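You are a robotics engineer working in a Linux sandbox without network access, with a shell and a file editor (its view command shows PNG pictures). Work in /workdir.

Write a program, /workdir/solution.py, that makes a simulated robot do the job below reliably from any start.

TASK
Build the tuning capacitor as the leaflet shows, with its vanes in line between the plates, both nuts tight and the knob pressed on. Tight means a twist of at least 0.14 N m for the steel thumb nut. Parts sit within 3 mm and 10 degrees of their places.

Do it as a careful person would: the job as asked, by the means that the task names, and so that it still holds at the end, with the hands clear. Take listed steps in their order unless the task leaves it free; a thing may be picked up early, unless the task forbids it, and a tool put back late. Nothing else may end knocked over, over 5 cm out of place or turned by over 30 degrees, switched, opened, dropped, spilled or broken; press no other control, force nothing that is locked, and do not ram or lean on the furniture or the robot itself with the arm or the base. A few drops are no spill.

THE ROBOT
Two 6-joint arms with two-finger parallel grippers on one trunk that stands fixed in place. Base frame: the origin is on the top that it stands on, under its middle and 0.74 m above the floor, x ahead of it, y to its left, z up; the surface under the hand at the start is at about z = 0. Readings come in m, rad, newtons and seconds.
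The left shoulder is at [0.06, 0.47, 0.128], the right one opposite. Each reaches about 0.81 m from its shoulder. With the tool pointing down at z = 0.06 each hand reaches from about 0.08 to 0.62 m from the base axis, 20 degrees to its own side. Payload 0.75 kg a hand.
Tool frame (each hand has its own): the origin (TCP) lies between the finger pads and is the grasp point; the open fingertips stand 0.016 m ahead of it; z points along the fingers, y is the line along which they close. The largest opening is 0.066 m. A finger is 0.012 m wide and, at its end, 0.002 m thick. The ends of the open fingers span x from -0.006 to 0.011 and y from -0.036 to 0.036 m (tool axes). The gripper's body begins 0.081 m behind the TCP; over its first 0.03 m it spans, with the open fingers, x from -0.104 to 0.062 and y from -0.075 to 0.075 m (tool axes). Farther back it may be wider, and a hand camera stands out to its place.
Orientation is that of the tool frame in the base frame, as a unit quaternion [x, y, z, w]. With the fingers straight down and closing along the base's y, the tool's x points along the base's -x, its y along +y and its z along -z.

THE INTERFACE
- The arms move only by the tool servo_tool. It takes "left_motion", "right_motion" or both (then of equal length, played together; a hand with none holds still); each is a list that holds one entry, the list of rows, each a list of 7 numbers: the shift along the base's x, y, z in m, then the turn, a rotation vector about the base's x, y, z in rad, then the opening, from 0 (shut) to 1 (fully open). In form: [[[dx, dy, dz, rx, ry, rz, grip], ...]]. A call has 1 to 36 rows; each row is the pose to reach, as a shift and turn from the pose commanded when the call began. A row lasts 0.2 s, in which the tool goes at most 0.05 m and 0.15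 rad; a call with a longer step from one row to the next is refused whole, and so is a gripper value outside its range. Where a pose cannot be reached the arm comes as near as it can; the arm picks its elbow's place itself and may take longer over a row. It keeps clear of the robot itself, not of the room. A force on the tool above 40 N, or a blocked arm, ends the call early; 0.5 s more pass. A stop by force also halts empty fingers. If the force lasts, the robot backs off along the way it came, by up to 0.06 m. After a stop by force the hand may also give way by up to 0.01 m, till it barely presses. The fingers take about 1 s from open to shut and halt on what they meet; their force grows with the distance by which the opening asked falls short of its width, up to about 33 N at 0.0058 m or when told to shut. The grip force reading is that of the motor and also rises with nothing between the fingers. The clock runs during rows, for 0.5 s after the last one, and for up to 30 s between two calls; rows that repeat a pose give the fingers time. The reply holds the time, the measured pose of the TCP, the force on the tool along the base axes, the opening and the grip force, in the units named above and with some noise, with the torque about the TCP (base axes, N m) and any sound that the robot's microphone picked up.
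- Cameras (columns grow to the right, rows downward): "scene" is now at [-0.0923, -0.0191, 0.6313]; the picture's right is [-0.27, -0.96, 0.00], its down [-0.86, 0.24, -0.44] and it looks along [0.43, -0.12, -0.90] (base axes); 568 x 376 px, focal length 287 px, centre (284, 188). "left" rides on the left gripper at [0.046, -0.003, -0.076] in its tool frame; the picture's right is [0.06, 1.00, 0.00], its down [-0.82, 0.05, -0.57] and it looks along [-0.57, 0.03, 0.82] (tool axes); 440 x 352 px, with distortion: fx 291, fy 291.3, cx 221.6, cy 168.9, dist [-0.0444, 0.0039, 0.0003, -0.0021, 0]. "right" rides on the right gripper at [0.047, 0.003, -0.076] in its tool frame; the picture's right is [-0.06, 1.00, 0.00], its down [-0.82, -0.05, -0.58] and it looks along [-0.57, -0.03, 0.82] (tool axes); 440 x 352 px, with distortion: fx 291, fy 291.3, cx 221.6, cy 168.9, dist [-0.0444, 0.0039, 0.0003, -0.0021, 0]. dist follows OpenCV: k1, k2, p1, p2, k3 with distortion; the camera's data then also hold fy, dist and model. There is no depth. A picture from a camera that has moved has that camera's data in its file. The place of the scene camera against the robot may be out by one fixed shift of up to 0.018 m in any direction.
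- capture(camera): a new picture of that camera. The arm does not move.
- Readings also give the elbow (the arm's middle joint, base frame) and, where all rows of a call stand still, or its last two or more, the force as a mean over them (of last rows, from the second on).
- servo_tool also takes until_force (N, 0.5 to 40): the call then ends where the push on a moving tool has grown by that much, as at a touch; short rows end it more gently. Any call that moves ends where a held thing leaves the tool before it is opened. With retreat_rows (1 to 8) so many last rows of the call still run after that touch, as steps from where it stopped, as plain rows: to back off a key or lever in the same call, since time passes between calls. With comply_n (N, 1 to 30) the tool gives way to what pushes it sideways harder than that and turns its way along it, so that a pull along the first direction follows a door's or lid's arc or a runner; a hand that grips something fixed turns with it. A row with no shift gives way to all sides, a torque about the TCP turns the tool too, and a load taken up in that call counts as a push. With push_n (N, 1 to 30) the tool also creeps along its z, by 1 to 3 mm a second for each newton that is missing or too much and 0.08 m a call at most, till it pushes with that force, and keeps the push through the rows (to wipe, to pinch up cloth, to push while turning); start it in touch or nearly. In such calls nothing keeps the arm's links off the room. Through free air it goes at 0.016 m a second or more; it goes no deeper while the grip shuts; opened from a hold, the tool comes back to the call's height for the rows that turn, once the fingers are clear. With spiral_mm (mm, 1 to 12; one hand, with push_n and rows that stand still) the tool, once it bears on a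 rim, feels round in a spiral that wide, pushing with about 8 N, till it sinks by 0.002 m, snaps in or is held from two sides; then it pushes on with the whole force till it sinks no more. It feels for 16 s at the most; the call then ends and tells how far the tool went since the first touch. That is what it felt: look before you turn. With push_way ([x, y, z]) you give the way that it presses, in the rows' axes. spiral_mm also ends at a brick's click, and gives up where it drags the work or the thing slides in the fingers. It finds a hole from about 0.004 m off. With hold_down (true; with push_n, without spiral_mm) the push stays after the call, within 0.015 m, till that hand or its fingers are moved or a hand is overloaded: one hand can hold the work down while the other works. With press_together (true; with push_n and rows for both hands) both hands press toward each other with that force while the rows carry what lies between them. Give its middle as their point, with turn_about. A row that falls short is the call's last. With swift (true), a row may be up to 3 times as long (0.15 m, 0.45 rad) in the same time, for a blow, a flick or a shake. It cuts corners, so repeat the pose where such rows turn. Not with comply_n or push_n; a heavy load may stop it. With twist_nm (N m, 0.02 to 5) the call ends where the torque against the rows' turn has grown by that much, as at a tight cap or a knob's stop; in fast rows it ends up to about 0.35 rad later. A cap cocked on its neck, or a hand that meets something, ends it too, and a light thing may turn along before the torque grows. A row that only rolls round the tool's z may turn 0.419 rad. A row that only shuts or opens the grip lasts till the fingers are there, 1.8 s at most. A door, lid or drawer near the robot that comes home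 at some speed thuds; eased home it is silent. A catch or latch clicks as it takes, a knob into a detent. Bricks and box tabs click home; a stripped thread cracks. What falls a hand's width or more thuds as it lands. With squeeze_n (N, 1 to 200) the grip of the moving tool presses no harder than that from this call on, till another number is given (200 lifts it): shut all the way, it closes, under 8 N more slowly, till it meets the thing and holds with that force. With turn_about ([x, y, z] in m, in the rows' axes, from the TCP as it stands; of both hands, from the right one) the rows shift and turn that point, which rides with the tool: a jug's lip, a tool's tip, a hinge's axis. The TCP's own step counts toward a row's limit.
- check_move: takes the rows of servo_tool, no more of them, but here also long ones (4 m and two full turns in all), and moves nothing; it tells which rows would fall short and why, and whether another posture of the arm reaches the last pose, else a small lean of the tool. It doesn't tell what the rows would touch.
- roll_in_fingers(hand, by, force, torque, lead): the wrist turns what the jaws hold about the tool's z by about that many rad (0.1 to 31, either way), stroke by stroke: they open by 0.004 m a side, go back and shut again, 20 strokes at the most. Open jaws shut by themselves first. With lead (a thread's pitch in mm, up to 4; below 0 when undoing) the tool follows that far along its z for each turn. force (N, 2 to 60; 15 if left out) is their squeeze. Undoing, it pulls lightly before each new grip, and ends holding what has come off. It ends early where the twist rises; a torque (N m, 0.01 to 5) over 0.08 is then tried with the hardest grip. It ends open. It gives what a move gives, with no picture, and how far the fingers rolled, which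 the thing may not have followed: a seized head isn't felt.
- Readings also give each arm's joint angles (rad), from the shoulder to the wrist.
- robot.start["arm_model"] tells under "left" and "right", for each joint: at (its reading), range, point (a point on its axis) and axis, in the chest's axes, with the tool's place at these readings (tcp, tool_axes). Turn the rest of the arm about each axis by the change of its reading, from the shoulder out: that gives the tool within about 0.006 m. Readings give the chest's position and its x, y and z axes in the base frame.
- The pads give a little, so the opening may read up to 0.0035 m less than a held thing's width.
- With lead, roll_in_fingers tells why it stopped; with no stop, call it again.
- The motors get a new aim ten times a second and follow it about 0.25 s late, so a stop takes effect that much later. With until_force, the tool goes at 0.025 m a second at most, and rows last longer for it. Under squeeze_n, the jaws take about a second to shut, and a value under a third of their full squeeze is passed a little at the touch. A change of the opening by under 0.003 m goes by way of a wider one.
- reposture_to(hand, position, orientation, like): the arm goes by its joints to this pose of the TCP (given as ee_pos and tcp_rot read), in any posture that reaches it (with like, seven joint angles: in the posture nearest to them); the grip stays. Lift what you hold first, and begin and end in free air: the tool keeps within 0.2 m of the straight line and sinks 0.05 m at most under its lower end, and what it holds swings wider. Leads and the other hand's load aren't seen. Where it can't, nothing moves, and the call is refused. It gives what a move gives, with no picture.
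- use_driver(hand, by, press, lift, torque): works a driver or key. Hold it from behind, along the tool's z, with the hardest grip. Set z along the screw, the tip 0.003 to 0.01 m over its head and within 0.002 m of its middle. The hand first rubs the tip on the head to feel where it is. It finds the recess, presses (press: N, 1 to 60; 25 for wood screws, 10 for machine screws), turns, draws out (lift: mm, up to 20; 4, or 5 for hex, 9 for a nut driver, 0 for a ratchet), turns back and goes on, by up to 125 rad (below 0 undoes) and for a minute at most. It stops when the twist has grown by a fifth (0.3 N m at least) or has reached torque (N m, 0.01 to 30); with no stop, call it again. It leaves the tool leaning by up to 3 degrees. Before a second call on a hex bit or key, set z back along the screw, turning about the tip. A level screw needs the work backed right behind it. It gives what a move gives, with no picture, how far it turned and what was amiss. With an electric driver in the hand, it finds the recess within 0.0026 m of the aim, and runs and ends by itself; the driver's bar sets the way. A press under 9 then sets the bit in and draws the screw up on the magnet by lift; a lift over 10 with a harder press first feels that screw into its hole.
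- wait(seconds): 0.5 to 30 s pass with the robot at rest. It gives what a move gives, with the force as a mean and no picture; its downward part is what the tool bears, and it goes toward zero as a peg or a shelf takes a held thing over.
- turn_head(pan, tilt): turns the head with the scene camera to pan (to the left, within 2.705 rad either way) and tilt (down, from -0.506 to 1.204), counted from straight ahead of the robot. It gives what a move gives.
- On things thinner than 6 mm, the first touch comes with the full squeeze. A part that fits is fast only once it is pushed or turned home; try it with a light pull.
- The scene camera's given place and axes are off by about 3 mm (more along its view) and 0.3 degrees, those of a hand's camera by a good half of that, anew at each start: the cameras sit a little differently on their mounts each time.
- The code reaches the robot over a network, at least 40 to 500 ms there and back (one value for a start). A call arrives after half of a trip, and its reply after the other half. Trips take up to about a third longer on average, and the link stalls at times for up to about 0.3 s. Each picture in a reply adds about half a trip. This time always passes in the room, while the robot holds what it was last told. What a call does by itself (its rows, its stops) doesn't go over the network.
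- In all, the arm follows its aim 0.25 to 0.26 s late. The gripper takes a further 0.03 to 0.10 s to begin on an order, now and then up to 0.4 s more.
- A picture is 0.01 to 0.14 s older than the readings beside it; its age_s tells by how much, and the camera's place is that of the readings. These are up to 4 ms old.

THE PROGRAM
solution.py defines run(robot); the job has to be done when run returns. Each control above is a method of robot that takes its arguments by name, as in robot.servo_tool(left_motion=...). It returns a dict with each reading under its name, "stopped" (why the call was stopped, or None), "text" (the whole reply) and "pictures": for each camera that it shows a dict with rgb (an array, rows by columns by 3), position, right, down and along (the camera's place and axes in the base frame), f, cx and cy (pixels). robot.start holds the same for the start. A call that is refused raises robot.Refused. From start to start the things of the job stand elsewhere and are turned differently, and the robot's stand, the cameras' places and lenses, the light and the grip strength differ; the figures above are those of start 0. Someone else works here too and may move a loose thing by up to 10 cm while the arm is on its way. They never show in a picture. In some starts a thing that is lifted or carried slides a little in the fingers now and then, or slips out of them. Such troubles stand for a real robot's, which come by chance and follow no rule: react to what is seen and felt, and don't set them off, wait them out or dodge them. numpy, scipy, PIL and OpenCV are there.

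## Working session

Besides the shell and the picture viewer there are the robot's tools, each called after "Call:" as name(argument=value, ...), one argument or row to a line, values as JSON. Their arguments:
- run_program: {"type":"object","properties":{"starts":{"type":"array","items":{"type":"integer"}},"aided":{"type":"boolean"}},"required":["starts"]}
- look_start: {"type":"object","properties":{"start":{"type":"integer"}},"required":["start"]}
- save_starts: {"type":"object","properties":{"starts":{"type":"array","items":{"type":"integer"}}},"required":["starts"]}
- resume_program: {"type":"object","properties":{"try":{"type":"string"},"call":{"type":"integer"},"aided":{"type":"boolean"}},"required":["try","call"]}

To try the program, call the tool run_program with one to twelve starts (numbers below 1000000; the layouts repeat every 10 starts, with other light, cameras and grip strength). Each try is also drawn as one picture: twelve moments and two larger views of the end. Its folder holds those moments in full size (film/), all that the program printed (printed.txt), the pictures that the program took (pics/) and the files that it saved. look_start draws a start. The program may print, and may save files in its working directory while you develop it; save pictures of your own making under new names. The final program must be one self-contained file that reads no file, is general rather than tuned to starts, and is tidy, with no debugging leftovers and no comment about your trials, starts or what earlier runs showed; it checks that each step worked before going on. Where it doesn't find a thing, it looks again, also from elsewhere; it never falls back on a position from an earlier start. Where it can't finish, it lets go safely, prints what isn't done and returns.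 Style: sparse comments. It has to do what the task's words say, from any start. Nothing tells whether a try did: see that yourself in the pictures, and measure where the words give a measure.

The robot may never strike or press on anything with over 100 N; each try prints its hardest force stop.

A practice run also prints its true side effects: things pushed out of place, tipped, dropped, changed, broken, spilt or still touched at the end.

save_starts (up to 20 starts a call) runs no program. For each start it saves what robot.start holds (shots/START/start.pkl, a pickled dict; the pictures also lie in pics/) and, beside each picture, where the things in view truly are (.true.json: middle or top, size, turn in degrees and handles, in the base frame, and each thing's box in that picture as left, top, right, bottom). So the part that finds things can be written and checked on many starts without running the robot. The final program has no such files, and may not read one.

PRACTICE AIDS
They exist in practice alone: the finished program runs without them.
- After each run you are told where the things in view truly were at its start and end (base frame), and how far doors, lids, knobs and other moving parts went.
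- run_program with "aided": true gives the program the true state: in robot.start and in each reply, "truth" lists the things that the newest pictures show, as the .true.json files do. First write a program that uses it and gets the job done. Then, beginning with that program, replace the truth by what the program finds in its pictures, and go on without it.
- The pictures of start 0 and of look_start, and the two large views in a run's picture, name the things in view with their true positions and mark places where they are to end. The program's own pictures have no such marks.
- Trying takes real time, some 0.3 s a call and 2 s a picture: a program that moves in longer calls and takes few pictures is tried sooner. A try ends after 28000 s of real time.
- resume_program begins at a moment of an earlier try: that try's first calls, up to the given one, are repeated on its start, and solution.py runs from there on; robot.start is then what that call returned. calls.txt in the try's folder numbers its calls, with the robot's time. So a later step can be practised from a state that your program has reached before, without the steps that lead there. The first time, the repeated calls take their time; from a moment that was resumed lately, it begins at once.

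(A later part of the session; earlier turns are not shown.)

```bash
cd /workdir; python3 -c "
import json
seen={}
for s in range(20):
    for c in ['scene','left','right']:
        for t in json.load(open(f'shots/{s}/pics/000_{c}.true.json'))['things']:
            if 'sleeve' in t['name'] and not t.get('tilt'): continue
            t.pop('box',0); k=json.dumps(t); seen.setdefault(k,set()).add(s)
for k in sorted(seen): print(k, sorted(seen[k]) if len(seen[k])<8 else '')
"
```

```text
{"name": "brass sleeve", "centre": [0.041, -0.272, 0.007], "size": [0.014, 0.014, 0.014], "yaw": -90.0, "tilt": 90, "foot_top_z": [-0.003, 0.016]} [15]
{"name": "brass sleeve", "centre": [0.049, -0.219, 0.007], "size": [0.014, 0.014, 0.014], "yaw": -91.0, "tilt": 90, "foot_top_z": [-0.003, 0.016]} [4, 14]
{"name": "brass sleeve", "centre": [0.394, -0.326, 0.006], "size": [0.014, 0.014, 0.014], "yaw": -83.0, "tilt": 90, "foot_top_z": [-0.003, 0.016]} [1, 11]
{"name": "brass sleeve", "centre": [0.396, -0.036, 0.006], "size": [0.014, 0.014, 0.014], "yaw": -79.0, "tilt": 90, "foot_top_z": [-0.003, 0.016]} [7]
{"name": "brass sleeve", "centre": [0.396, -0.037, 0.006], "size": [0.014, 0.014, 0.014], "yaw": -79.0, "tilt": 90, "foot_top_z": [-0.003, 0.016]} [17]
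{"name": "brass sleeve", "centre": [0.4, -0.238, 0.007], "size": [0.014, 0.014, 0.014], "yaw": -94.0, "tilt": 90, "foot_top_z": [-0.003, 0.016]} [6]
{"name": "brass sleeve", "centre": [0.4, -0.239, 0.007], "size": [0.014, 0.014, 0.014], "yaw": -94.0, "tilt": 90, "foot_top_z": [-0.003, 0.016]} [16]
{"name": "capacitor foot", "centre": [0.191, -0.064, 0.067], "size": [0.17, 0.11, 0.115], "yaw": -90.0, "tilt": 0, "foot_top_z": [0.009, 0.124]} [8]
{"name": "capacitor leaflet", "centre": [0.505, -0.091, 0.133], "size": [0.42, 0.193, 0.265], "yaw": -93.0, "tilt": 0, "foot_top_z": [0.0, 0.265]} [8]
{"name": "copper vane", "centre": [0.109, -0.302, 0.017], "size": [0.091, 0.056, 0.016], "yaw": -90.0, "tilt": 0, "foot_top_z": [0.009, 0.025]} 
{"name": "copper vane", "centre": [0.11, -0.28, 0.017], "size": [0.091, 0.056, 0.016], "yaw": -3.0, "tilt": 0, "foot_top_z": [0.009, 0.025]} [8, 18]
{"name": "copper vane", "centre": [0.197, -0.302, 0.017], "size": [0.091, 0.056, 0.016], "yaw": -90.0, "tilt": 0, "foot_top_z": [0.009, 0.025]} 
{"name": "copper vane", "centre": [0.285, -0.302, 0.017], "size": [0.091, 0.056, 0.016], "yaw": -90.0, "tilt": 0, "foot_top_z": [0.009, 0.025]} 
{"name": "fixed plate", "centre": [0.099, 0.144, 0.02], "size": [0.132, 0.043, 0.002], "yaw": -90.0, "tilt": 0, "foot_top_z": [0.019, 0.021]} 
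{"name": "fixed plate", "centre": [0.1, 0.144, 0.02], "size": [0.132, 0.043, 0.002], "yaw": -90.0, "tilt": 0, "foot_top_z": [0.019, 0.021]} [10]
{"name": "fixed plate", "centre": [0.179, 0.144, 0.02], "size": [0.132, 0.043, 0.002], "yaw": -90.0, "tilt": 0, "foot_top_z": [0.019, 0.021]} 
{"name": "fixed plate", "centre": [0.18, 0.144, 0.02], "size": [0.132, 0.043, 0.002], "yaw": -90.0, "tilt": 0, "foot_top_z": [0.019, 0.021]} [10]
{"name": "fixed plate", "centre": [0.259, 0.144, 0.02], "size": [0.132, 0.043, 0.002], "yaw": -90.0, "tilt": 0, "foot_top_z": [0.019, 0.021]} 
{"name": "fixed plate", "centre": [0.339, 0.144, 0.02], "size": [0.132, 0.043, 0.002], "yaw": -90.0, "tilt": 0, "foot_top_z": [0.019, 0.021]} 
{"name": "folded blue t-shirt", "centre": [0.582, 0.387, 0.029], "size": [0.286, 0.372, 0.02], "yaw": -89.0, "tilt": 0, "foot_top_z": [0.02, 0.039]} [2, 5]
{"name": "green t-shirt", "centre": [0.329, -0.518, 0.042], "corners": [[0.18, -0.532, 0.007], [0.356, -0.64, 0.021], [0.431, -0.506, 0.04], [0.281, -0.399, 0.005]], "top_z": 0.152, "own_corners": [[0.293, -0.397, 0.002], [0.195, -0.551, 0.011], [0.266, -0.576, 0.011], [0.343, -0.464, 0.001]], "lies_open": 0.12, "neck": [0.277, -0.623, 0.008]} [2, 5]
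{"name": "grey work board", "centre": [0.219, -0.064, 0.016], "size": [0.58, 0.32, 0.031], "yaw": -90.0, "tilt": 0, "foot_top_z": [0.0, 0.031]} [8]
{"name": "orange t-shirt", "centre": [0.278, 0.398, 0.051], "corners": [[0.162, 0.332, 0.021], [0.307, 0.282, 0.027], [0.396, 0.409, 0.041], [0.264, 0.525, 0.005]], "top_z": 0.15, "own_corners": [[0.279, 0.484, 0.001], [0.25, 0.446, 0.002], [0.187, 0.32, 0.001], [0.207, 0.464, 0.001]], "lies_open": 0.11, "neck": [0.241, 0.344, 0.077]} [2, 5, 9]
{"name": "square shaft", "centre": [0.329, -0.192, 0.068], "size": [0.017, 0.017, 0.118], "yaw": -90.0, "tilt": 0, "foot_top_z": [0.009, 0.127]} 
{"name": "steel thumb nut", "centre": [0.09, -0.042, 0.016], "size": [0.022, 0.022, 0.014], "yaw": -60.0, "tilt": 0, "foot_top_z": [0.009, 0.023]} [2]
{"name": "steel thumb nut", "centre": [0.095, -0.054, 0.016], "size": [0.022, 0.022, 0.014], "yaw": -90.0, "tilt": 0, "foot_top_z": [0.009, 0.023]} [5, 8, 9, 15]
{"name": "steel thumb nut", "centre": [0.095, 0.006, 0.016], "size": [0.022, 0.022, 0.014], "yaw": -90.0, "tilt": 0, "foot_top_z": [0.009, 0.023]} [2, 5, 8, 9, 15, 18, 19]
{"name": "tuning knob", "centre": [0.095, -0.119, 0.021], "size": [0.036, 0.036, 0.023], "yaw": -90.0, "tilt": 0, "foot_top_z": [0.009, 0.032]} [2, 8, 9]
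{"name": "tuning knob", "centre": [0.103, -0.127, 0.021], "size": [0.036, 0.036, 0.023], "yaw": 84.0, "tilt": 0, "foot_top_z": [0.009, 0.032]} [5, 15]
{"name": "white end plate", "centre": [0.322, -0.064, 0.022], "size": [0.136, 0.058, 0.006], "yaw": -90.0, "tilt": 0, "foot_top_z": [0.019, 0.025]} 
```

```bash
mkdir -p /workdir/dev && cd /workdir && cat > dev/base0.py <<'EOF'
import numpy as np, cv2, pickle, time
from scipy.spatial.transform import Rotation as Rot

DOWN = np.diag([-1.0, 1.0, -1.0])
def Rz(a): return Rot.from_rotvec([0, 0, a]).as_matrix()
def Ry(a): return Rot.from_rotvec([0, a, 0]).as_matrix()
def Rx(a): return Rot.from_rotvec([a, 0, 0]).as_matrix()
def rv(R): return Rot.from_matrix(R).as_rotvec()
def rm(v): return Rot.from_rotvec(v).as_matrix()
LOG = []
class Arm:
    def __init__(s, robot, side):
        s.r, s.side = robot, side
        s.last = robot.start
        s.p, s.R = s.read()
        s.g = 1.0
    def read(s):
        return np.array(s.last[s.side + '_ee_pos']), Rot.from_quat(s.last[s.side + '_tcp_rot']).as_matrix()
    def go(s, p=None, R=None, g=None, step=0.04, hold=1, **kw):
        p = s.p if p is None else np.array(p, float)
        R = s.R if R is None else R
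        g = s.g if g is None else g
        d, w = p - s.p, rv(R @ s.R.T)
        n = int(max(1, np.ceil(np.linalg.norm(d) / step), np.ceil(np.linalg.norm(w) / 0.14)))
        rows = [[*(d * k / n), *(w * k / n), g] for k in range(1, n + 1)]
        rows += [rows[-1]] * hold
        t = time.time()
        s.last = s.r.servo_tool(**{s.side + '_motion': [[[float(x) for x in r] for r in rows]]}, **kw)
        s.p, s.R, s.g = p, R, g
        q, Q = s.read()
        print(s.side, 'cmd', p.round(4), 'err', ((q - p) * 1e3).round(1), np.degrees(rv(Q @ R.T)).round(2), 'F', s.last[s.side + '_wrist_force'], s.last['stopped'], list(s.last['pictures']), 't', s.last['t'], 'rt %.1f' % (time.time() - t))
        return s.last
    def shot(s, name):
        r = s.r.capture(camera=s.side)
        d = {k: v for k, v in r.items() if k != 'pictures'}
        d['pic'] = dict(r['pictures'][s.side]); d['side'] = s.side; d['name'] = name; d['cmd'] = (s.p, s.R)
        LOG.append(d)
        pickle.dump(LOG, open('log.pkl', 'wb'))
        return d
EOF
cat dev/base0.py > solution.py; cat >> solution.py <<'EOF'

def run(robot):
    L, R = Arm(robot, 'left'), Arm(robot, 'right')
    r = L.go([0.3, 0.3, 0.25], DOWN)
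    print(r['text']); print(r.keys())
    Rl = Ry(-0.35) @ DOWN
    n = np.array([-0.81, 0, 0.58])
    def view(A, y, u, name):
        c = np.array([0.505, y, 0.133]) + u * np.array([0.58, 0, 0.81]) + 0.19 * n
        A.go(c - Rl @ np.array([0.046, 0, -0.076]), Rl)
        A.shot(name)
    for y, u in [(-0.22, 0.08), (-0.22, -0.02), (-0.22, -0.09), (-0.1, -0.09), (-0.1, -0.02), (-0.1, 0.08)]:
        view(R, y, u, 'leaf')
    R.go([0.25, -0.3, 0.25], DOWN)
    for y, u in [(0.03, 0.08), (0.03, -0.02), (0.03, -0.09)]:
        view(L, y, u, 'leaf')
    L.go([0.25, 0.3, 0.25], DOWN)
    R.go([0.17, -0.064, 0.2], DOWN); R.shot('base')
    R.go([0.15, -0.064, 0.15], DOWN); R.shot('base')
    R.go([0.17, -0.18, 0.15], Rz(1.2) @ DOWN); R.shot('base')
    R.go([0.17, -0.18, 0.07], Rz(1.4) @ DOWN); R.shot('base')
    R.go([0.19, -0.302, 0.05], DOWN); R.shot('vane')
    R.go([0.25, -0.2, 0.12], DOWN); R.shot('shaft')
    R.go([0.27, -0.2, 0.06], DOWN); R.shot('shaft')
    R.go([0.2, -0.2, 0.16], DOWN)
    R.go([0.095, -0.13, 0.16], Rz(1.57) @ DOWN); R.shot('knob')
    R.go([0.095, -0.13, 0.06], Rz(1.57) @ DOWN); R.shot('knob')
    R.go([0.095, -0.07, 0.06], Rz(1.57) @ DOWN); R.shot('knob')
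    R.go([0.095, -0.13, 0.2], Rz(1.57) @ DOWN)
    R.go([0.25, -0.3, 0.2], DOWN)
    L.go([0.17, 0.144, 0.1], DOWN); L.shot('plate')
    L.go([0.17, 0.144, 0.05], DOWN); L.shot('plate')
    L.go([0.2, 0.2, 0.05], Rz(-1.57) @ DOWN); L.shot('plate')
    L.go([0.25, 0.2, 0.2], DOWN)
    r = robot.capture(camera='scene'); print(r['text']); print(r.get('truth'))
EOF
```

```text
(no output)
```

Call:
run_program(
  starts=[0],
  aided=true,
)

```text
start 0: the program ran to its end; ended at 67 s after 52 calls; force stops 0; side effects: none; picture: runs/003_start0/film.png
truly, at the start (base frame, m): square shaft middle [0.329, -0.192, 0.068], turned -90.0 degrees; fixed plate middle [0.099, 0.144, 0.02], turned -90.0 degrees; brass sleeve middle [0.373, -0.145, 0.016], turned 88.0 degrees; brass sleeve middle [0.197, -0.206, 0.016], turned 6.0 degrees; fixed plate middle [0.179, 0.144, 0.02], turned -90.0 degrees; brass sleeve middle [0.238, 0.047, 0.016], turned -110.0 degrees; brass sleeve middle [0.04, -0.229, 0.007], turned -177.0 degrees; fixed plate middle [0.259, 0.144, 0.02], turned -90.0 degrees; brass sleeve middle [0.291, 0.027, 0.016], turned 149.0 degrees; brass sleeve middle [0.131, -0.217, 0.016], turned -119.0 degrees; fixed plate middle [0.339, 0.144, 0.02], turned -90.0 degrees; brass sleeve middle [0.23, -0.394, 0.007], turned -46.0 degrees; brass sleeve middle [-0.002, -0.282, 0.007], turned -113.0 degrees; copper vane middle [0.109, -0.302, 0.017], turned -90.0 degrees; copper vane middle [0.197, -0.302, 0.017], turned -90.0 degrees; copper vane middle [0.285, -0.302, 0.017], turned -90.0 degrees
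truly, at the end (base frame, m): square shaft middle [0.329, -0.192, 0.068], turned -90.0 degrees; fixed plate middle [0.099, 0.144, 0.02], turned -90.0 degrees; brass sleeve middle [0.373, -0.145, 0.016], turned 88.0 degrees; brass sleeve middle [0.197, -0.206, 0.016], turned 6.0 degrees; fixed plate middle [0.179, 0.144, 0.02], turned -90.0 degrees; brass sleeve middle [0.238, 0.047, 0.016], turned -110.0 degrees; brass sleeve middle [0.04, -0.229, 0.007], turned -177.0 degrees; fixed plate middle [0.259, 0.144, 0.02], turned -90.0 degrees; brass sleeve middle [0.291, 0.027, 0.016], turned 149.0 degrees; brass sleeve middle [0.131, -0.217, 0.016], turned -119.0 degrees; fixed plate middle [0.339, 0.144, 0.02], turned -90.0 degrees; brass sleeve middle [0.23, -0.394, 0.007], turned -46.0 degrees; brass sleeve middle [-0.002, -0.282, 0.007], turned -113.0 degrees; copper vane middle [0.109, -0.302, 0.017], turned -90.0 degrees; copper vane middle [0.197, -0.302, 0.017], turned -90.0 degrees; copper vane middle [0.285, -0.302, 0.017], turned -90.0 degrees
1   4.8] [3.16 1.87 0.36] F [3.7, -11.6, -1.9] None [] t 63.3 rt 3.0
left cmd [0.25 0.2  0.2 ] err [-26.3  40.   -0.3] [ 0.46  3.21 -0.46] F [0.3, 0.0, -8.3] None [] t 67.0 rt 2.3
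taken
[{'name': 'square shaft', 'centre': [0.329, -0.192, 0.068], 'size': [0.017, 0.017, 0.118], 'yaw': -90.0, 'tilt': 0, 'foot_top_z': [0.009, 0.127]}, {'name': 'fixed plate', 'centre': [0.099, 0.144, 0.02], 'size': [0.132, 0.043, 0.002], 'yaw': -90.0, 'tilt': 0, 'foot_top_z': [0.019, 0.021]}, {'name': 'brass sleeve', 'centre': [0.373, -0.145, 0.016], 'size': [0.014, 0.014, 0.014], 'yaw': 88.0, 'tilt': 0, 'foot_top_z': [0.009, 0.023]}, {'name': 'brass sleeve', 'centre': [0.197, -0.206, 0.016], 'size': [0.014, 0.014, 0.014], 'yaw': 6.0, 'tilt': 0, 'foot_top_z': [0.009, 0.023]}, {'name': 'fixed plate', 'centre': [0.179, 0.144, 0.02], 'size': [0.132, 0.043, 0.002], 'yaw': -90.0, 'tilt': 0, 'foot_top_z': [0.019, 0.021]}, {'name': 'brass sleeve', 'centre': [0.238, 0.047, 0.016], 'size': [0.014, 0.014, 0.014], 'yaw': -110.0, 'tilt': 0, 'foot_top_z': [0.009, 0.023]}, {'name': 'brass sleeve', 'centre': [0.04, -0.229, 0.007], 'size': [0.014, 0.014, 0.014], 'yaw': -177.0, 'tilt': 0, 'foot_top_z': [0.0, 0.014]}, {'name': 'fixed plate', 'centre': [0.259, 0.144, 0.02], 'size': [0.132, 0.043, 0.002], 'yaw': -90.0, 'tilt': 0, 'foot_top_z': [0.019, 0.021]}, {'name': 'brass sleeve', 'centre': [0.291, 0.027, 0.016], 'size': [0.014, 0.014, 0.014], 'yaw': 149.0, 'tilt': 0, 'foot_top_z': [0.009, 0.023]}, {'name': 'brass sleeve', 'centre': [0.131, -0.217, 0.016], 'size': [0.014, 0.014, 0.014], 'yaw': -119.0, 'tilt': 0, 'foot_top_z': [0.009, 0.023]}, {'name': 'fixed plate', 'centre': [0.339, 0.144, 0.02], 'size': [0.132, 0.043, 0.002], 'yaw': -90.0, 'tilt': 0, 'foot_top_z': [0.019, 0.021]}, {'name': 'brass sleeve', 'centre': [0.23, -0.394, 0.007], 'size': [0.014, 0.014, 0.014], 'yaw': -46.0, 'tilt': 0, 'foot_top_z': [0.0, 0.014]}, {'name': 'brass sleeve', 'centre': [-0.002, -0.282, 0.007], 'size':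 [0.014, 0.014, 0.014], 'yaw': -113.0, 'tilt': 0, 'foot_top_z': [0.0, 0.014]}, {'name': 'copper vane', 'centre': [0.109, -0.302, 0.017], 'size': [0.091, 0.056, 0.016], 'yaw': -90.0, 'tilt': 0, 'foot_top_z': [0.009, 0.025]}, {'name': 'copper vane', 'centre': [0.197, -0.302, 0.017], 'size': [0.091, 0.056, 0.016], 'yaw': -90.0, 'tilt': 0, 'foot_top_z': [0.009, 0.025]}, {'name': 'copper vane', 'centre': [0.285, -0.302, 0.017], 'size': [0.091, 0.056, 0.016], 'yaw': -90.0, 'tilt': 0, 'foot_top_z': [0.009, 0.025]}]
```

```bash
cd /workdir/runs/003_start0; ls . pics | head -50 | tr '\n' ' '; cut -c1-220 printed.txt | head -60; head -5 calls.txt | cut -c1-200
```

```text
.: calls.txt film film.png log.pkl pics printed.txt solution.py  pics: 000_left.json 000_left.png 000_right.json 000_right.png 000_scene.json 000_scene.png 003_right.json 003_right.png 006_right.json 006_right.png 008_right.json 008_right.png 010_right.json 010_right.png 013_right.json 013_right.png 015_right.json 015_right.png 019_left.json 019_left.png 021_left.json 021_left.png 023_left.json 023_left.png 027_right.json 027_right.png 029_right.json 029_right.png 032_right.json 032_right.png 034_right.json 034_right.png 036_right.json 036_right.png 039_right.json 039_right.png 041_right.json 041_right.png 045_right.json 045_right.png left cmd [0.3  0.3  0.25] err [ 3.3 -3.7  5.9] [-0.34  0.11  0.23] F [9.8, -7.2, 4.9] None [] t 2.2 rt 1.7
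t: 2.2
left_ee_pos: [0.3033, 0.2963, 0.2559]
left_tcp_rot: [-0.002, 1.0, -0.003, -0.001]
left_wrist_force: [9.8, -7.2, 4.9]
left_torque: [-0.15, -0.39, 0.01]
left_grip_width: 0.0659
left_gripper_force: 0.0
left_joint angles: [0.616, -0.197, 0.0, 1.696, 0.007, 1.642, 0.62]
left_elbow: [0.0588, 0.4694, 0.4343]
right_ee_pos: [0.2862, -0.2087, 0.3229]
right_tcp_rot: [-0.001, 1.0, -0.004, -0.004]
right_wrist_force: [-0.5, -1.7, -0.7]
right_torque: [-0.02, 0.05, 0.03]
right_grip_width: 0.0659
right_gripper_force: 0.2
right_joint angles: [0.857, 0.012, 0.0, 1.236, 0.0, 1.904, 0.855]
right_elbow: [0.103, -0.4215, 0.4244]
left joints allow a turn about the tool's z of: [3.665, -2.443]
chest position: [-0.0001, 0.0, 0.1281]
chest axes: [[1.0, 0.0, 0.0], [0.0, 1.0, 0.0], [0.0, 0.0, 1.0]]
head pan, tilt: [-0.274, 1.112]
dict_keys(['stopped', 'text', 't', 'left_ee_pos', 'left_tcp_rot', 'left_wrist_force', 'left_torque', 'left_grip_width', 'left_gripper_force', 'left_joint angles', 'left_elbow', 'right_ee_pos', 'right_tcp_rot', 'right_wri
right cmd [ 0.4668 -0.22    0.2524] err [-3.7  1.7 -0.2] [-0.06  0.24  0.34] F [-9.4, -5.6, -2.3] None [] t 4.2 rt 1.9
right cmd [ 0.4088 -0.22    0.1714] err [-2.1 -1.8 -8.6] [-0.74  1.3   0.22] F [12.5, 9.3, 3.3] None [] t 6.1 rt 1.0
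right cmd [ 0.3682 -0.22    0.1147] err [ 0.8 -3.6 -5.1] [-0.74  0.94  0.22] F [10.3, 9.6, 0.0] None [] t 7.8 rt 1.2
right cmd [ 0.3682 -0.1     0.1147] err [-2.8 -8.5  0.8] [-0.06  0.13  0.34] F [-8.0, -13.6, -3.3] None [] t 9.7 rt 1.6
right cmd [ 0.4088 -0.1     0.1714] err [-4.2 -3.9 -1.7] [-0.06 -0.23  0.34] F [-10.7, -13.3, -6.1] None [] t 11.3 rt 1.2
right cmd [ 0.4668 -0.1     0.2524] err [-3.1 -1.9 -2.1] [-0.04 -0.1   0.23] F [-17.1, -19.1, -13.1] None [] t 13.3 rt 1.2
right cmd [ 0.25 -0.3   0.25] err [-0.5  2.5 -0.2] [ 0.23  0.   -0.11] F [7.6, 9.4, 5.9] None [] t 16.1 rt 1.8
left cmd [0.4668 0.03   0.2524] err [-22.5  38.7  -1.1] [ 0.04  3.26 -0.23] F [-7.3, 9.5, -4.0] None [] t 18.4 rt 1.7
left cmd [0.4088 0.03   0.1714] err [-24.9  41.   -6.4] [ 0.55  3.37 -0.48] F [-4.9, 7.8, -7.1] None [] t 20.6 rt 1.4
left cmd [0.3682 0.03   0.1147] err [-24.3  42.4  -7.8] [ 1.21  3.49 -0.25] F [9.1, -17.1, 0.9] None [] t 22.3 rt 1.0
left cmd [0.25 0.3  0.25] err [-23.9  37.7   9.5] [-0.57  2.64  0.  ] F [5.0, -5.1, 3.2] None [] t 25.4 rt 2.0
right cmd [ 0.17  -0.064  0.2  ] err [-2.2 -0.6  1.3] [-0.11 -0.34  0.11] F [-2.6, -15.8, -7.0] None [] t 27.7 rt 2.7
right cmd [ 0.15  -0.064  0.15 ] err [-1.2  0.1  4.9] [ 0.34 -0.46  0.  ] F [1.3, 3.4, 5.9] None [] t 29.4 rt 1.3
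right cmd [ 0.17 -0.18  0.15] err [-2.1 -2.3 -2.4] [-0.55  1.01 -0.1 ] F [3.6, 12.8, 2.2] None [] t 32.5 rt 2.6
right cmd [ 0.17 -0.18  0.07] err [-1.6 -2.8  7.7] [ 0.61  0.52 -0.19] F [2.2, 1.5, 6.9] None [] t 34.2 rt 1.3
right cmd [ 0.19  -0.302  0.05 ] err [-2.2 -1.3  2.3] [-0.34 -0.11  0.34] F [6.1, 9.7, 0.0] None [] t 37.5 rt 2.4
right cmd [ 0.25 -0.2   0.12] err [-4.4 -6.6  3.7] [ 0.34 -0.46  0.23] F [-6.1, -10.6, -5.2] None [] t 39.6 rt 1.3
right cmd [ 0.27 -0.2   0.06] err [-2.5 -0.1  6.8] [ 0.69 -0.8   0.23] F [0.3, 2.5, 6.4] None [] t 41.3 rt 1.1
right cmd [ 0.2  -0.2   0.16] err [-1.8 -4.5 -7.5] [-1.15  0.34 -0.11] F [1.4, -1.3, -9.0] None [] t 43.4 rt 1.2
right cmd [ 0.095 -0.13   0.16 ] err [-1.5 -4.6  1.6] [-0.08  0.73 -0.28] F [0.3, -7.3, -2.4] None [] t 46.7 rt 2.5
right cmd [ 0.095 -0.13   0.06 ] err [-0.8 -1.5  5.3] [ 0.73  0.57 -0.28] F [1.4, 3.4, 5.8] None [] t 48.6 rt 2.5
right cmd [ 0.095 -0.07   0.06 ] err [-0.4 -5.4  0.5] [0.08 0.57 0.21] F [-0.2, -13.1, -1.3] None [] t 50.3 rt 1.1
right cmd [ 0.095 -0.13   0.2  ] err [-3.1  0.4 -9.5] [-1.54  0.89  0.05] F [-1.0, 0.0, -9.1] None [] t 52.4 rt 1.7
right cmd [ 0.25 -0.3   0.2 ] err [ 0.8 -0.5  1. ] [0.   0.11 0.34] F [6.0, 6.4, 0.9] None [] t 55.8 rt 2.9
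left cmd [0.17  0.144 0.1  ] err [-20.7  41.1  11.7] [-0.92  1.95 -0.11] F [1.5, -0.1, 5.5] None [] t 57.9 rt 2.0
left cmd [0.17  0.144 0.05 ] err [-22.9  40.7  11.3] [-1.03  1.95  0.11] F [1.6, -1.4, 6.0] None [] t 59.6 rt 1.4
left cmd [0.2  0.2  0.05] err [-25.5  39.1   4.8] [3.16 1.87 0.36] F [3.7, -11.6, -1.9] None [] t 63.3 rt 3.0
left cmd [0.25 0.2  0.2 ] err [-26.3  40.   -0.3] [ 0.46  3.21 -0.46] F [0.3, 0.0, -8.3] None [] t 67.0 rt 2.3
taken
[{'name': 'square shaft', 'centre': [0.329, -0.192, 0.068], 'size': [0.017, 0.017, 0.118], 'yaw': -90.0, 'tilt': 0, 'foot_top_z': [0.009, 0.127]}, {'name': 'fixed plate', 'centre': [0.099, 0.144, 0.02], 'size': [0.132, 0
1 2.2 s servo_tool
2 4.2 s servo_tool
3 4.4 s capture
4 6.1 s servo_tool
5 6.3 s capture
```

View /workdir/runs/003_start0/film.png

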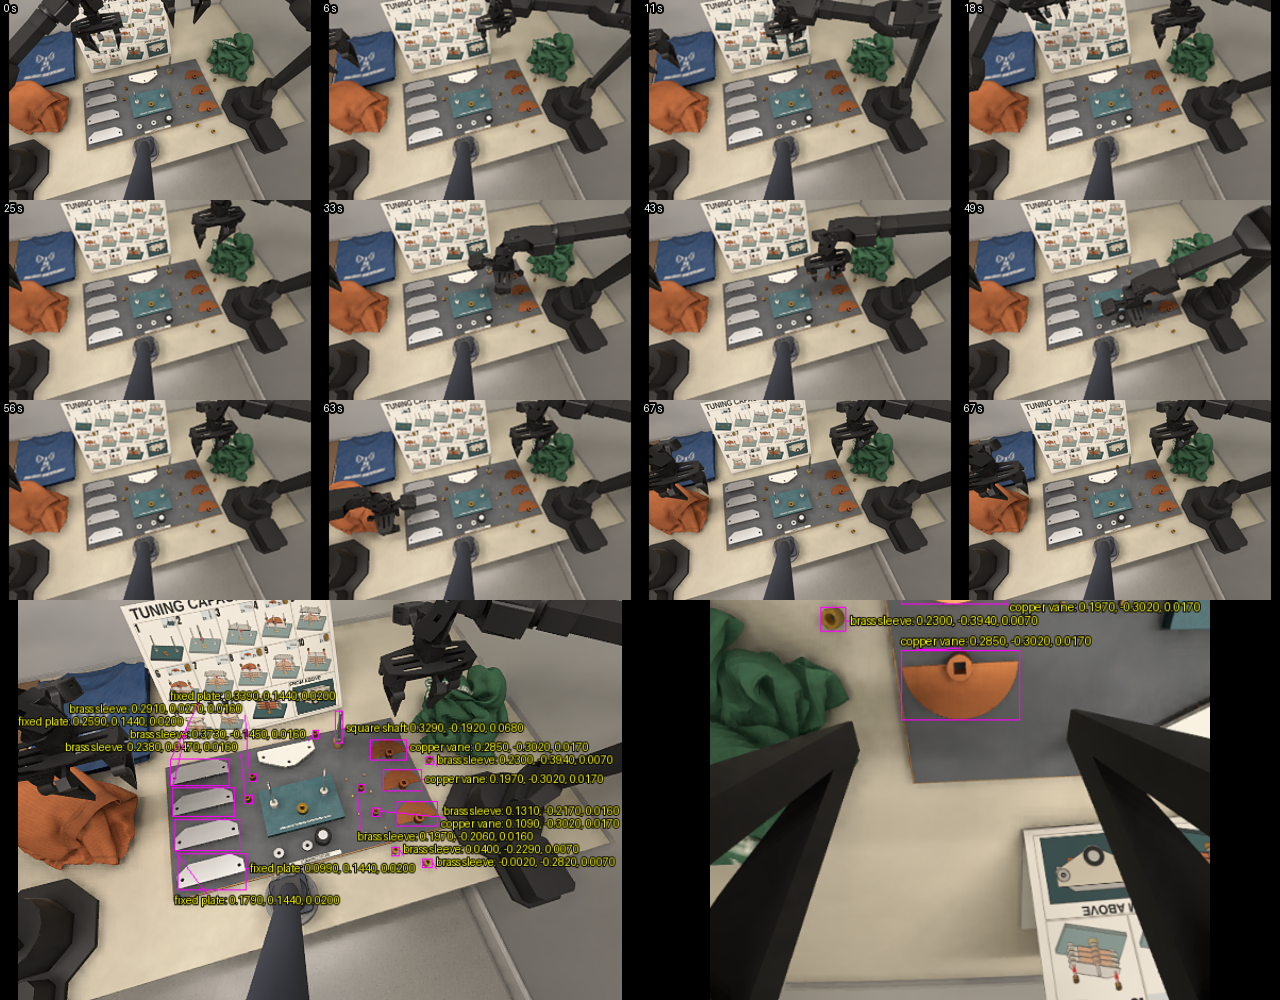

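```bash
cd /workdir; cat > dev/mont.py <<'EOF'
import cv2, numpy as np
def mont(ims, path='/tmp/m.png', cols=3, s=1.0, rot=False, labels=None):
    out=[]
    for i,im in enumerate(ims):
        im=np.ascontiguousarray(im[::-1,::-1] if rot else im)
        if s!=1: im=cv2.resize(im,None,fx=s,fy=s,interpolation=cv2.INTER_CUBIC if s>1 else cv2.INTER_AREA)
        im=im.copy()
        cv2.putText(im,str(labels[i] if labels else i),(3,14),0,0.45,(255,255,0),1,cv2.LINE_AA)
        out.append(im)
    H=max(o.shape[0] for o in out); W=max(o.shape[1] for o in out)
    out=[np.pad(o,((0,H-o.shape[0]),(0,W-o.shape[1]),(0,0))) for o in out]
    while len(out)%cols: out.append(np.zeros_like(out[0]))
    cv2.imwrite(path,np.vstack([np.hstack(out[i:i+cols]) for i in range(0,len(out),cols)])[:,:,::-1])
EOF
python3 -c "
import sys;sys.path.insert(0,'dev')
from mont import *;import pickle
L=pickle.load(open('runs/003_start0/log.pkl','rb'))
mont([L[i]['pic']['rgb'] for i in [6,5,0,7,4,1,8,3,2]],s=1.4,rot=True)
mont([l['pic']['rgb'] for l in L[9:]],'/tmp/a.png',cols=4)
"
```

```text
(no output)
```

View /tmp/m.png

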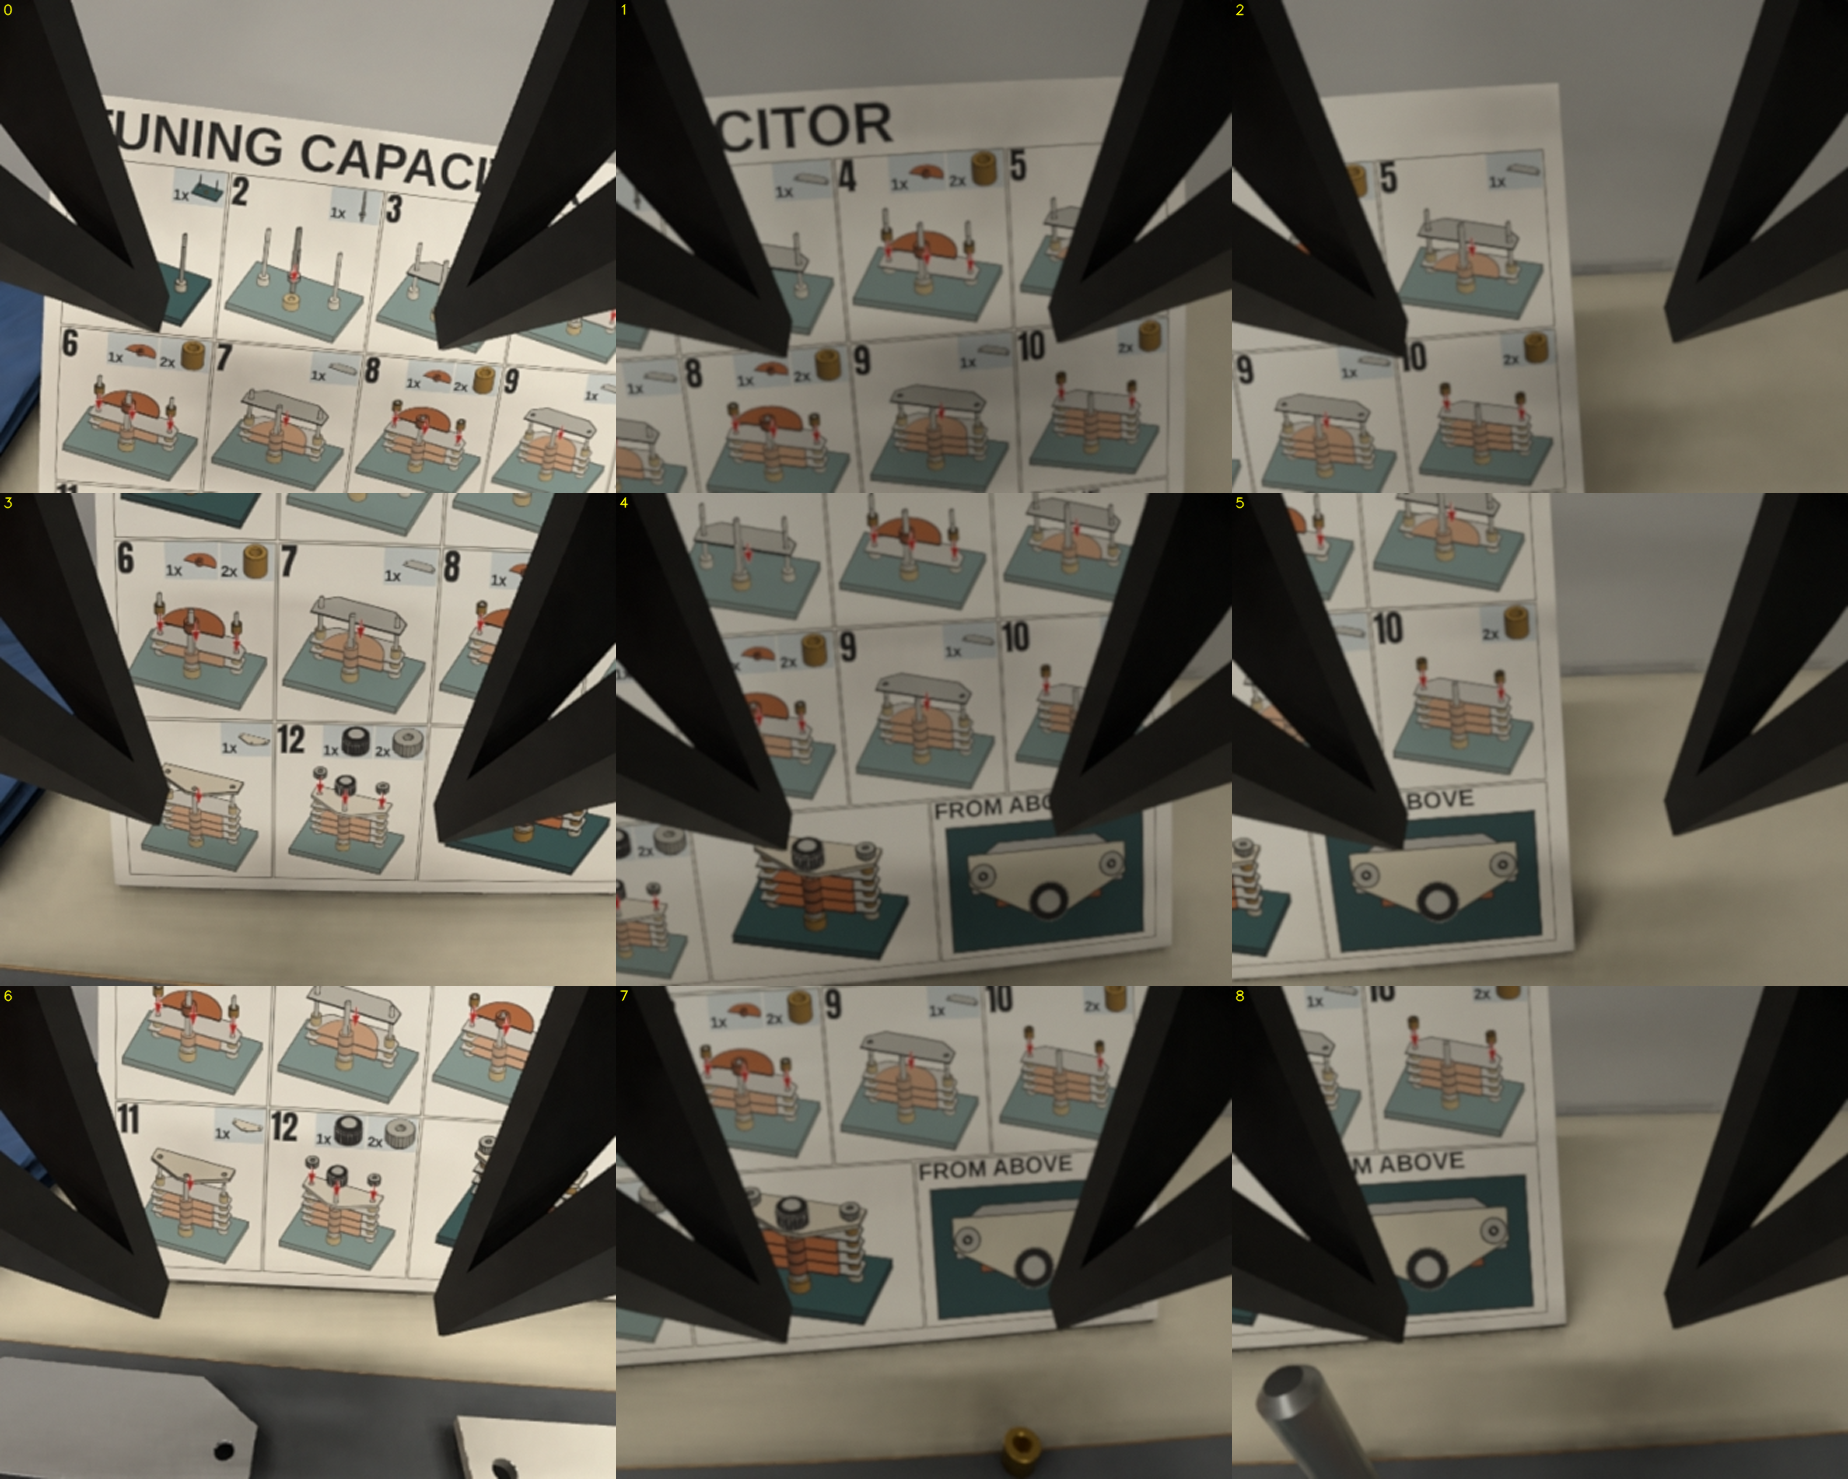

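View /tmp/a.png

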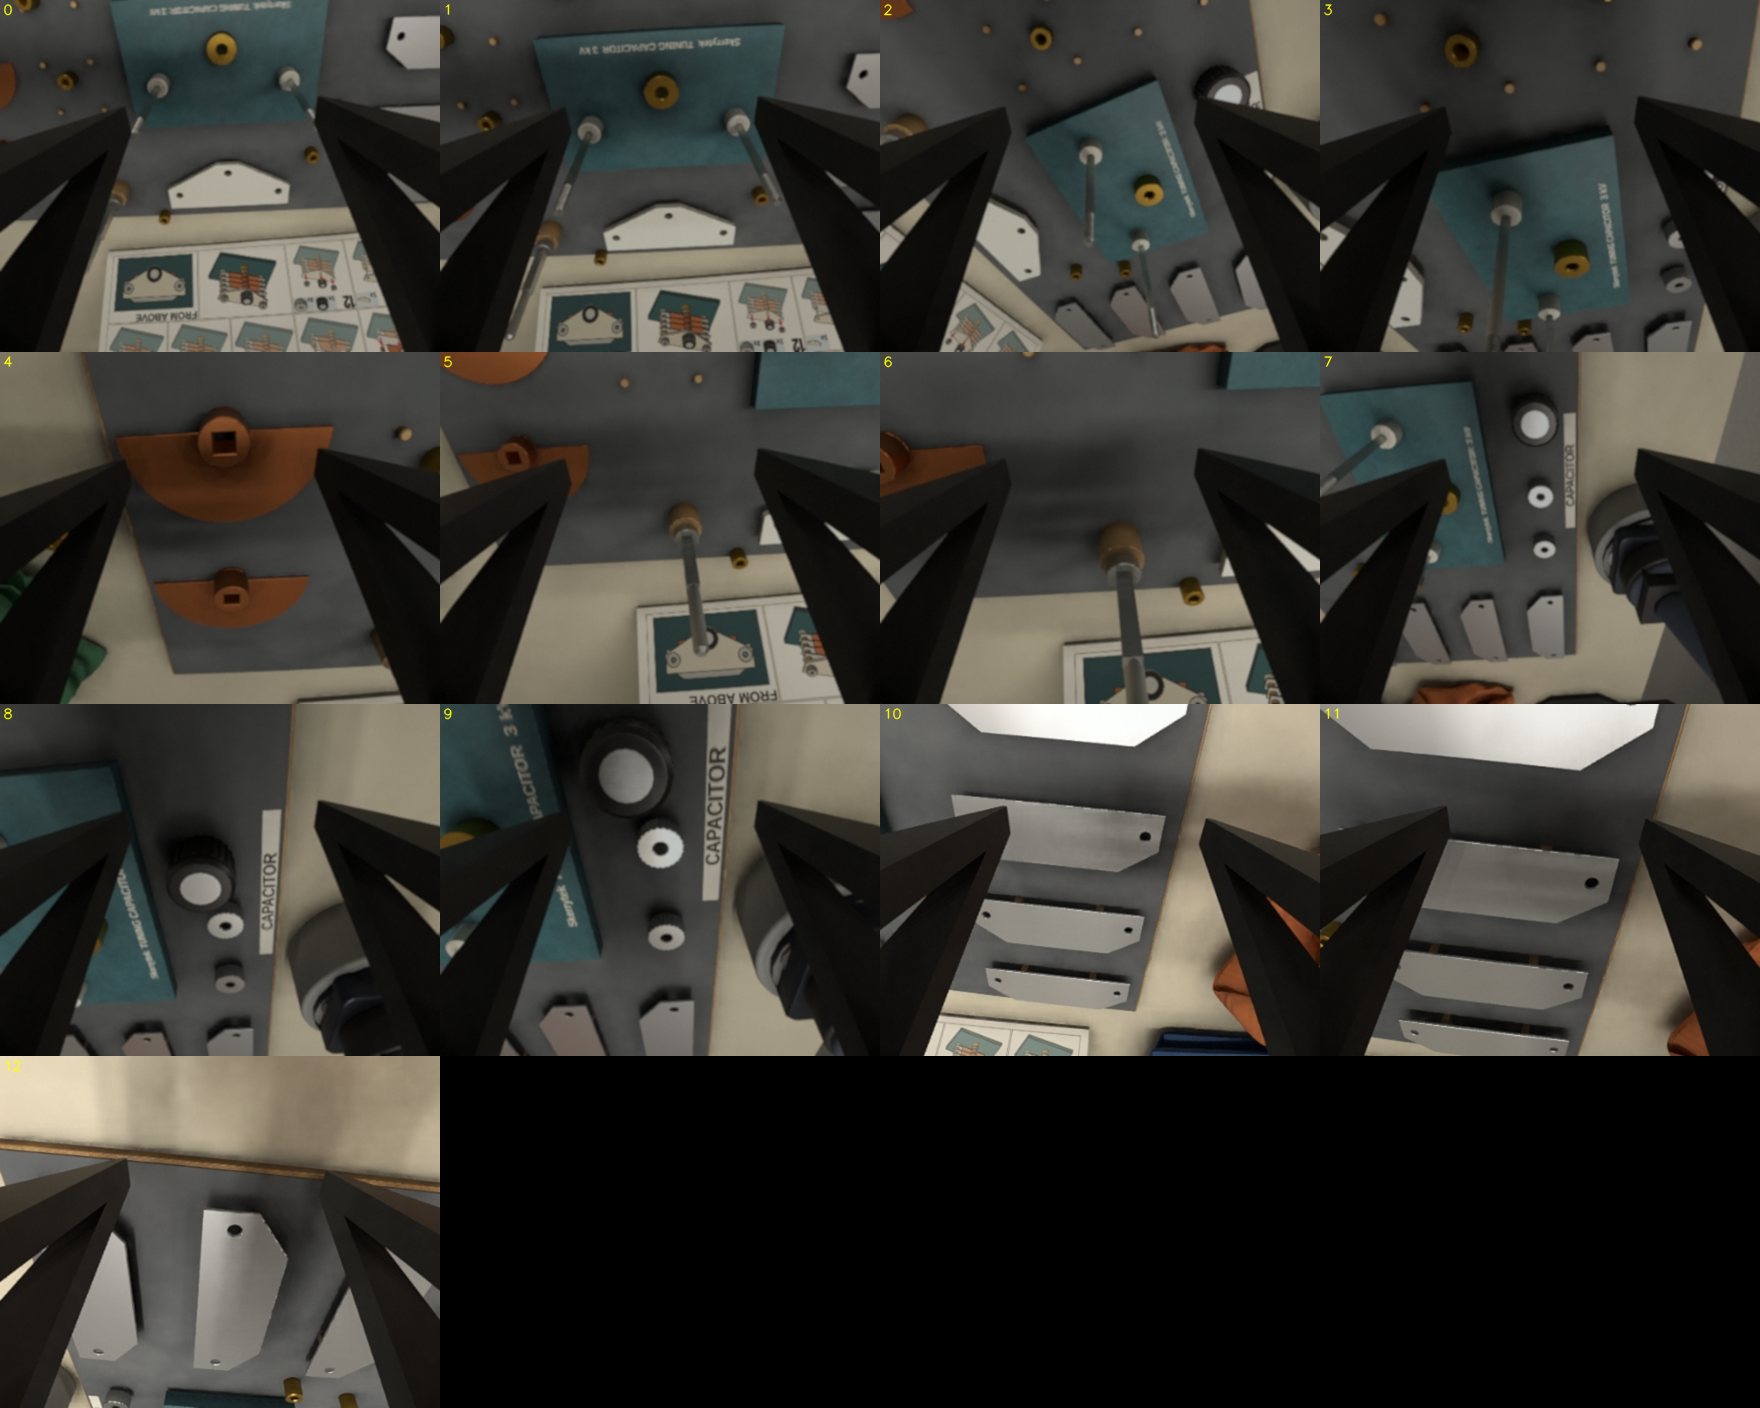

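```bash
cd /workdir
cat > dev/kin0.py <<'EOF'
J = [0, 1, 3, 4, 5, 6]
class Kin:
    def __init__(s, start, side):
        m = start['arm_model'][side]
        s.q0 = np.array(m['at'])[J]; s.lim = np.array(m['range'])[J]
        s.pt = np.array(m['point'])[J] + start['chest position']
        s.ax = np.array(m['axis'])[J]; s.ax /= np.linalg.norm(s.ax, axis=1)[:, None]
        s.p0 = np.array(m['tcp']) + start['chest position']
        s.R0 = Rot.from_matrix(np.array(m['tool_axes']).T).as_matrix()
    def fk(s, q, jac=False):
        R, t = np.eye(3), np.zeros(3); A = []; P = []
        for a, c, d in zip(s.ax, s.pt, q - s.q0):
            A.append(R @ a); P.append(R @ c + t)
            E = cv2.Rodrigues(a * d)[0]
            t = t + R @ (c - E @ c); R = R @ E
        p = R @ s.p0 + t
        if not jac: return p, R @ s.R0
        A, P = np.array(A), np.array(P)
        return p, R @ s.R0, np.vstack([np.cross(A, p - P).T, A.T])
    def ik(s, p, R, q):
        q = np.array(q, float)
        for _ in range(40):
            a, B, Jm = s.fk(q, True)
            e = np.r_[p - a, rv(R @ B.T)]
            if np.abs(e).max() < 1e-6: return q
            d = np.linalg.solve(Jm.T @ Jm + 1e-6 * np.eye(6), Jm.T @ e)
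            q += d * min(1, 0.4 / np.abs(d).max())
        return None
EOF
python3 - <<'EOF'
exec(open('dev/base0.py').read()); exec(open('dev/kin0.py').read())
np.set_printoptions(precision=3,suppress=True,linewidth=170)
st=pickle.load(open('shots/0/start.pkl','rb'))
L=pickle.load(open('runs/003_start0/log.pkl','rb'))
K={s:Kin(st,s) for s in ['left','right']}
for l in L[::2]:
    s=l['side']; q=np.array(l[s+'_joint angles'])[J]
    p,R=K[s].fk(q); Rr=Rot.from_quat(l[s+'_tcp_rot']).as_matrix()
    qc=K[s].ik(*l['cmd'],q)
    pic=l['pic']; C=np.c_[pic['right'],pic['down'],pic['along']]
    print(s,q,(p-l[s+'_ee_pos'])*1e3,np.degrees(rv(R@Rr.T)),None if qc is None else (qc-q)*1e3, Rr.T@(pic['position']-l[s+'_ee_pos'])*1e3)
print(l.keys())
for s in K:
  for x,y in [(.178,-.064),(.205,-.008),(.205,-.12),(.1,.144),(.34,.144),(.32,-.064),(.095,.006),(.4,-.036),(0,-.282),(-.037,-.294),(-.02,-.124),(-.03,.1)]:
    o=[]
    for z in [.02,.15,.2]:
      q=K[s].ik(np.array([x,y,z]),DOWN,K[s].q0); o.append(None if q is None else q.round(2))
    print(s,x,y,*o)
print(K['left'].lim)
EOF
```

```text
Traceback (most recent call last):
  File "<stdin>", line 7, in <module>
KeyError: 'right_joint angles'
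```

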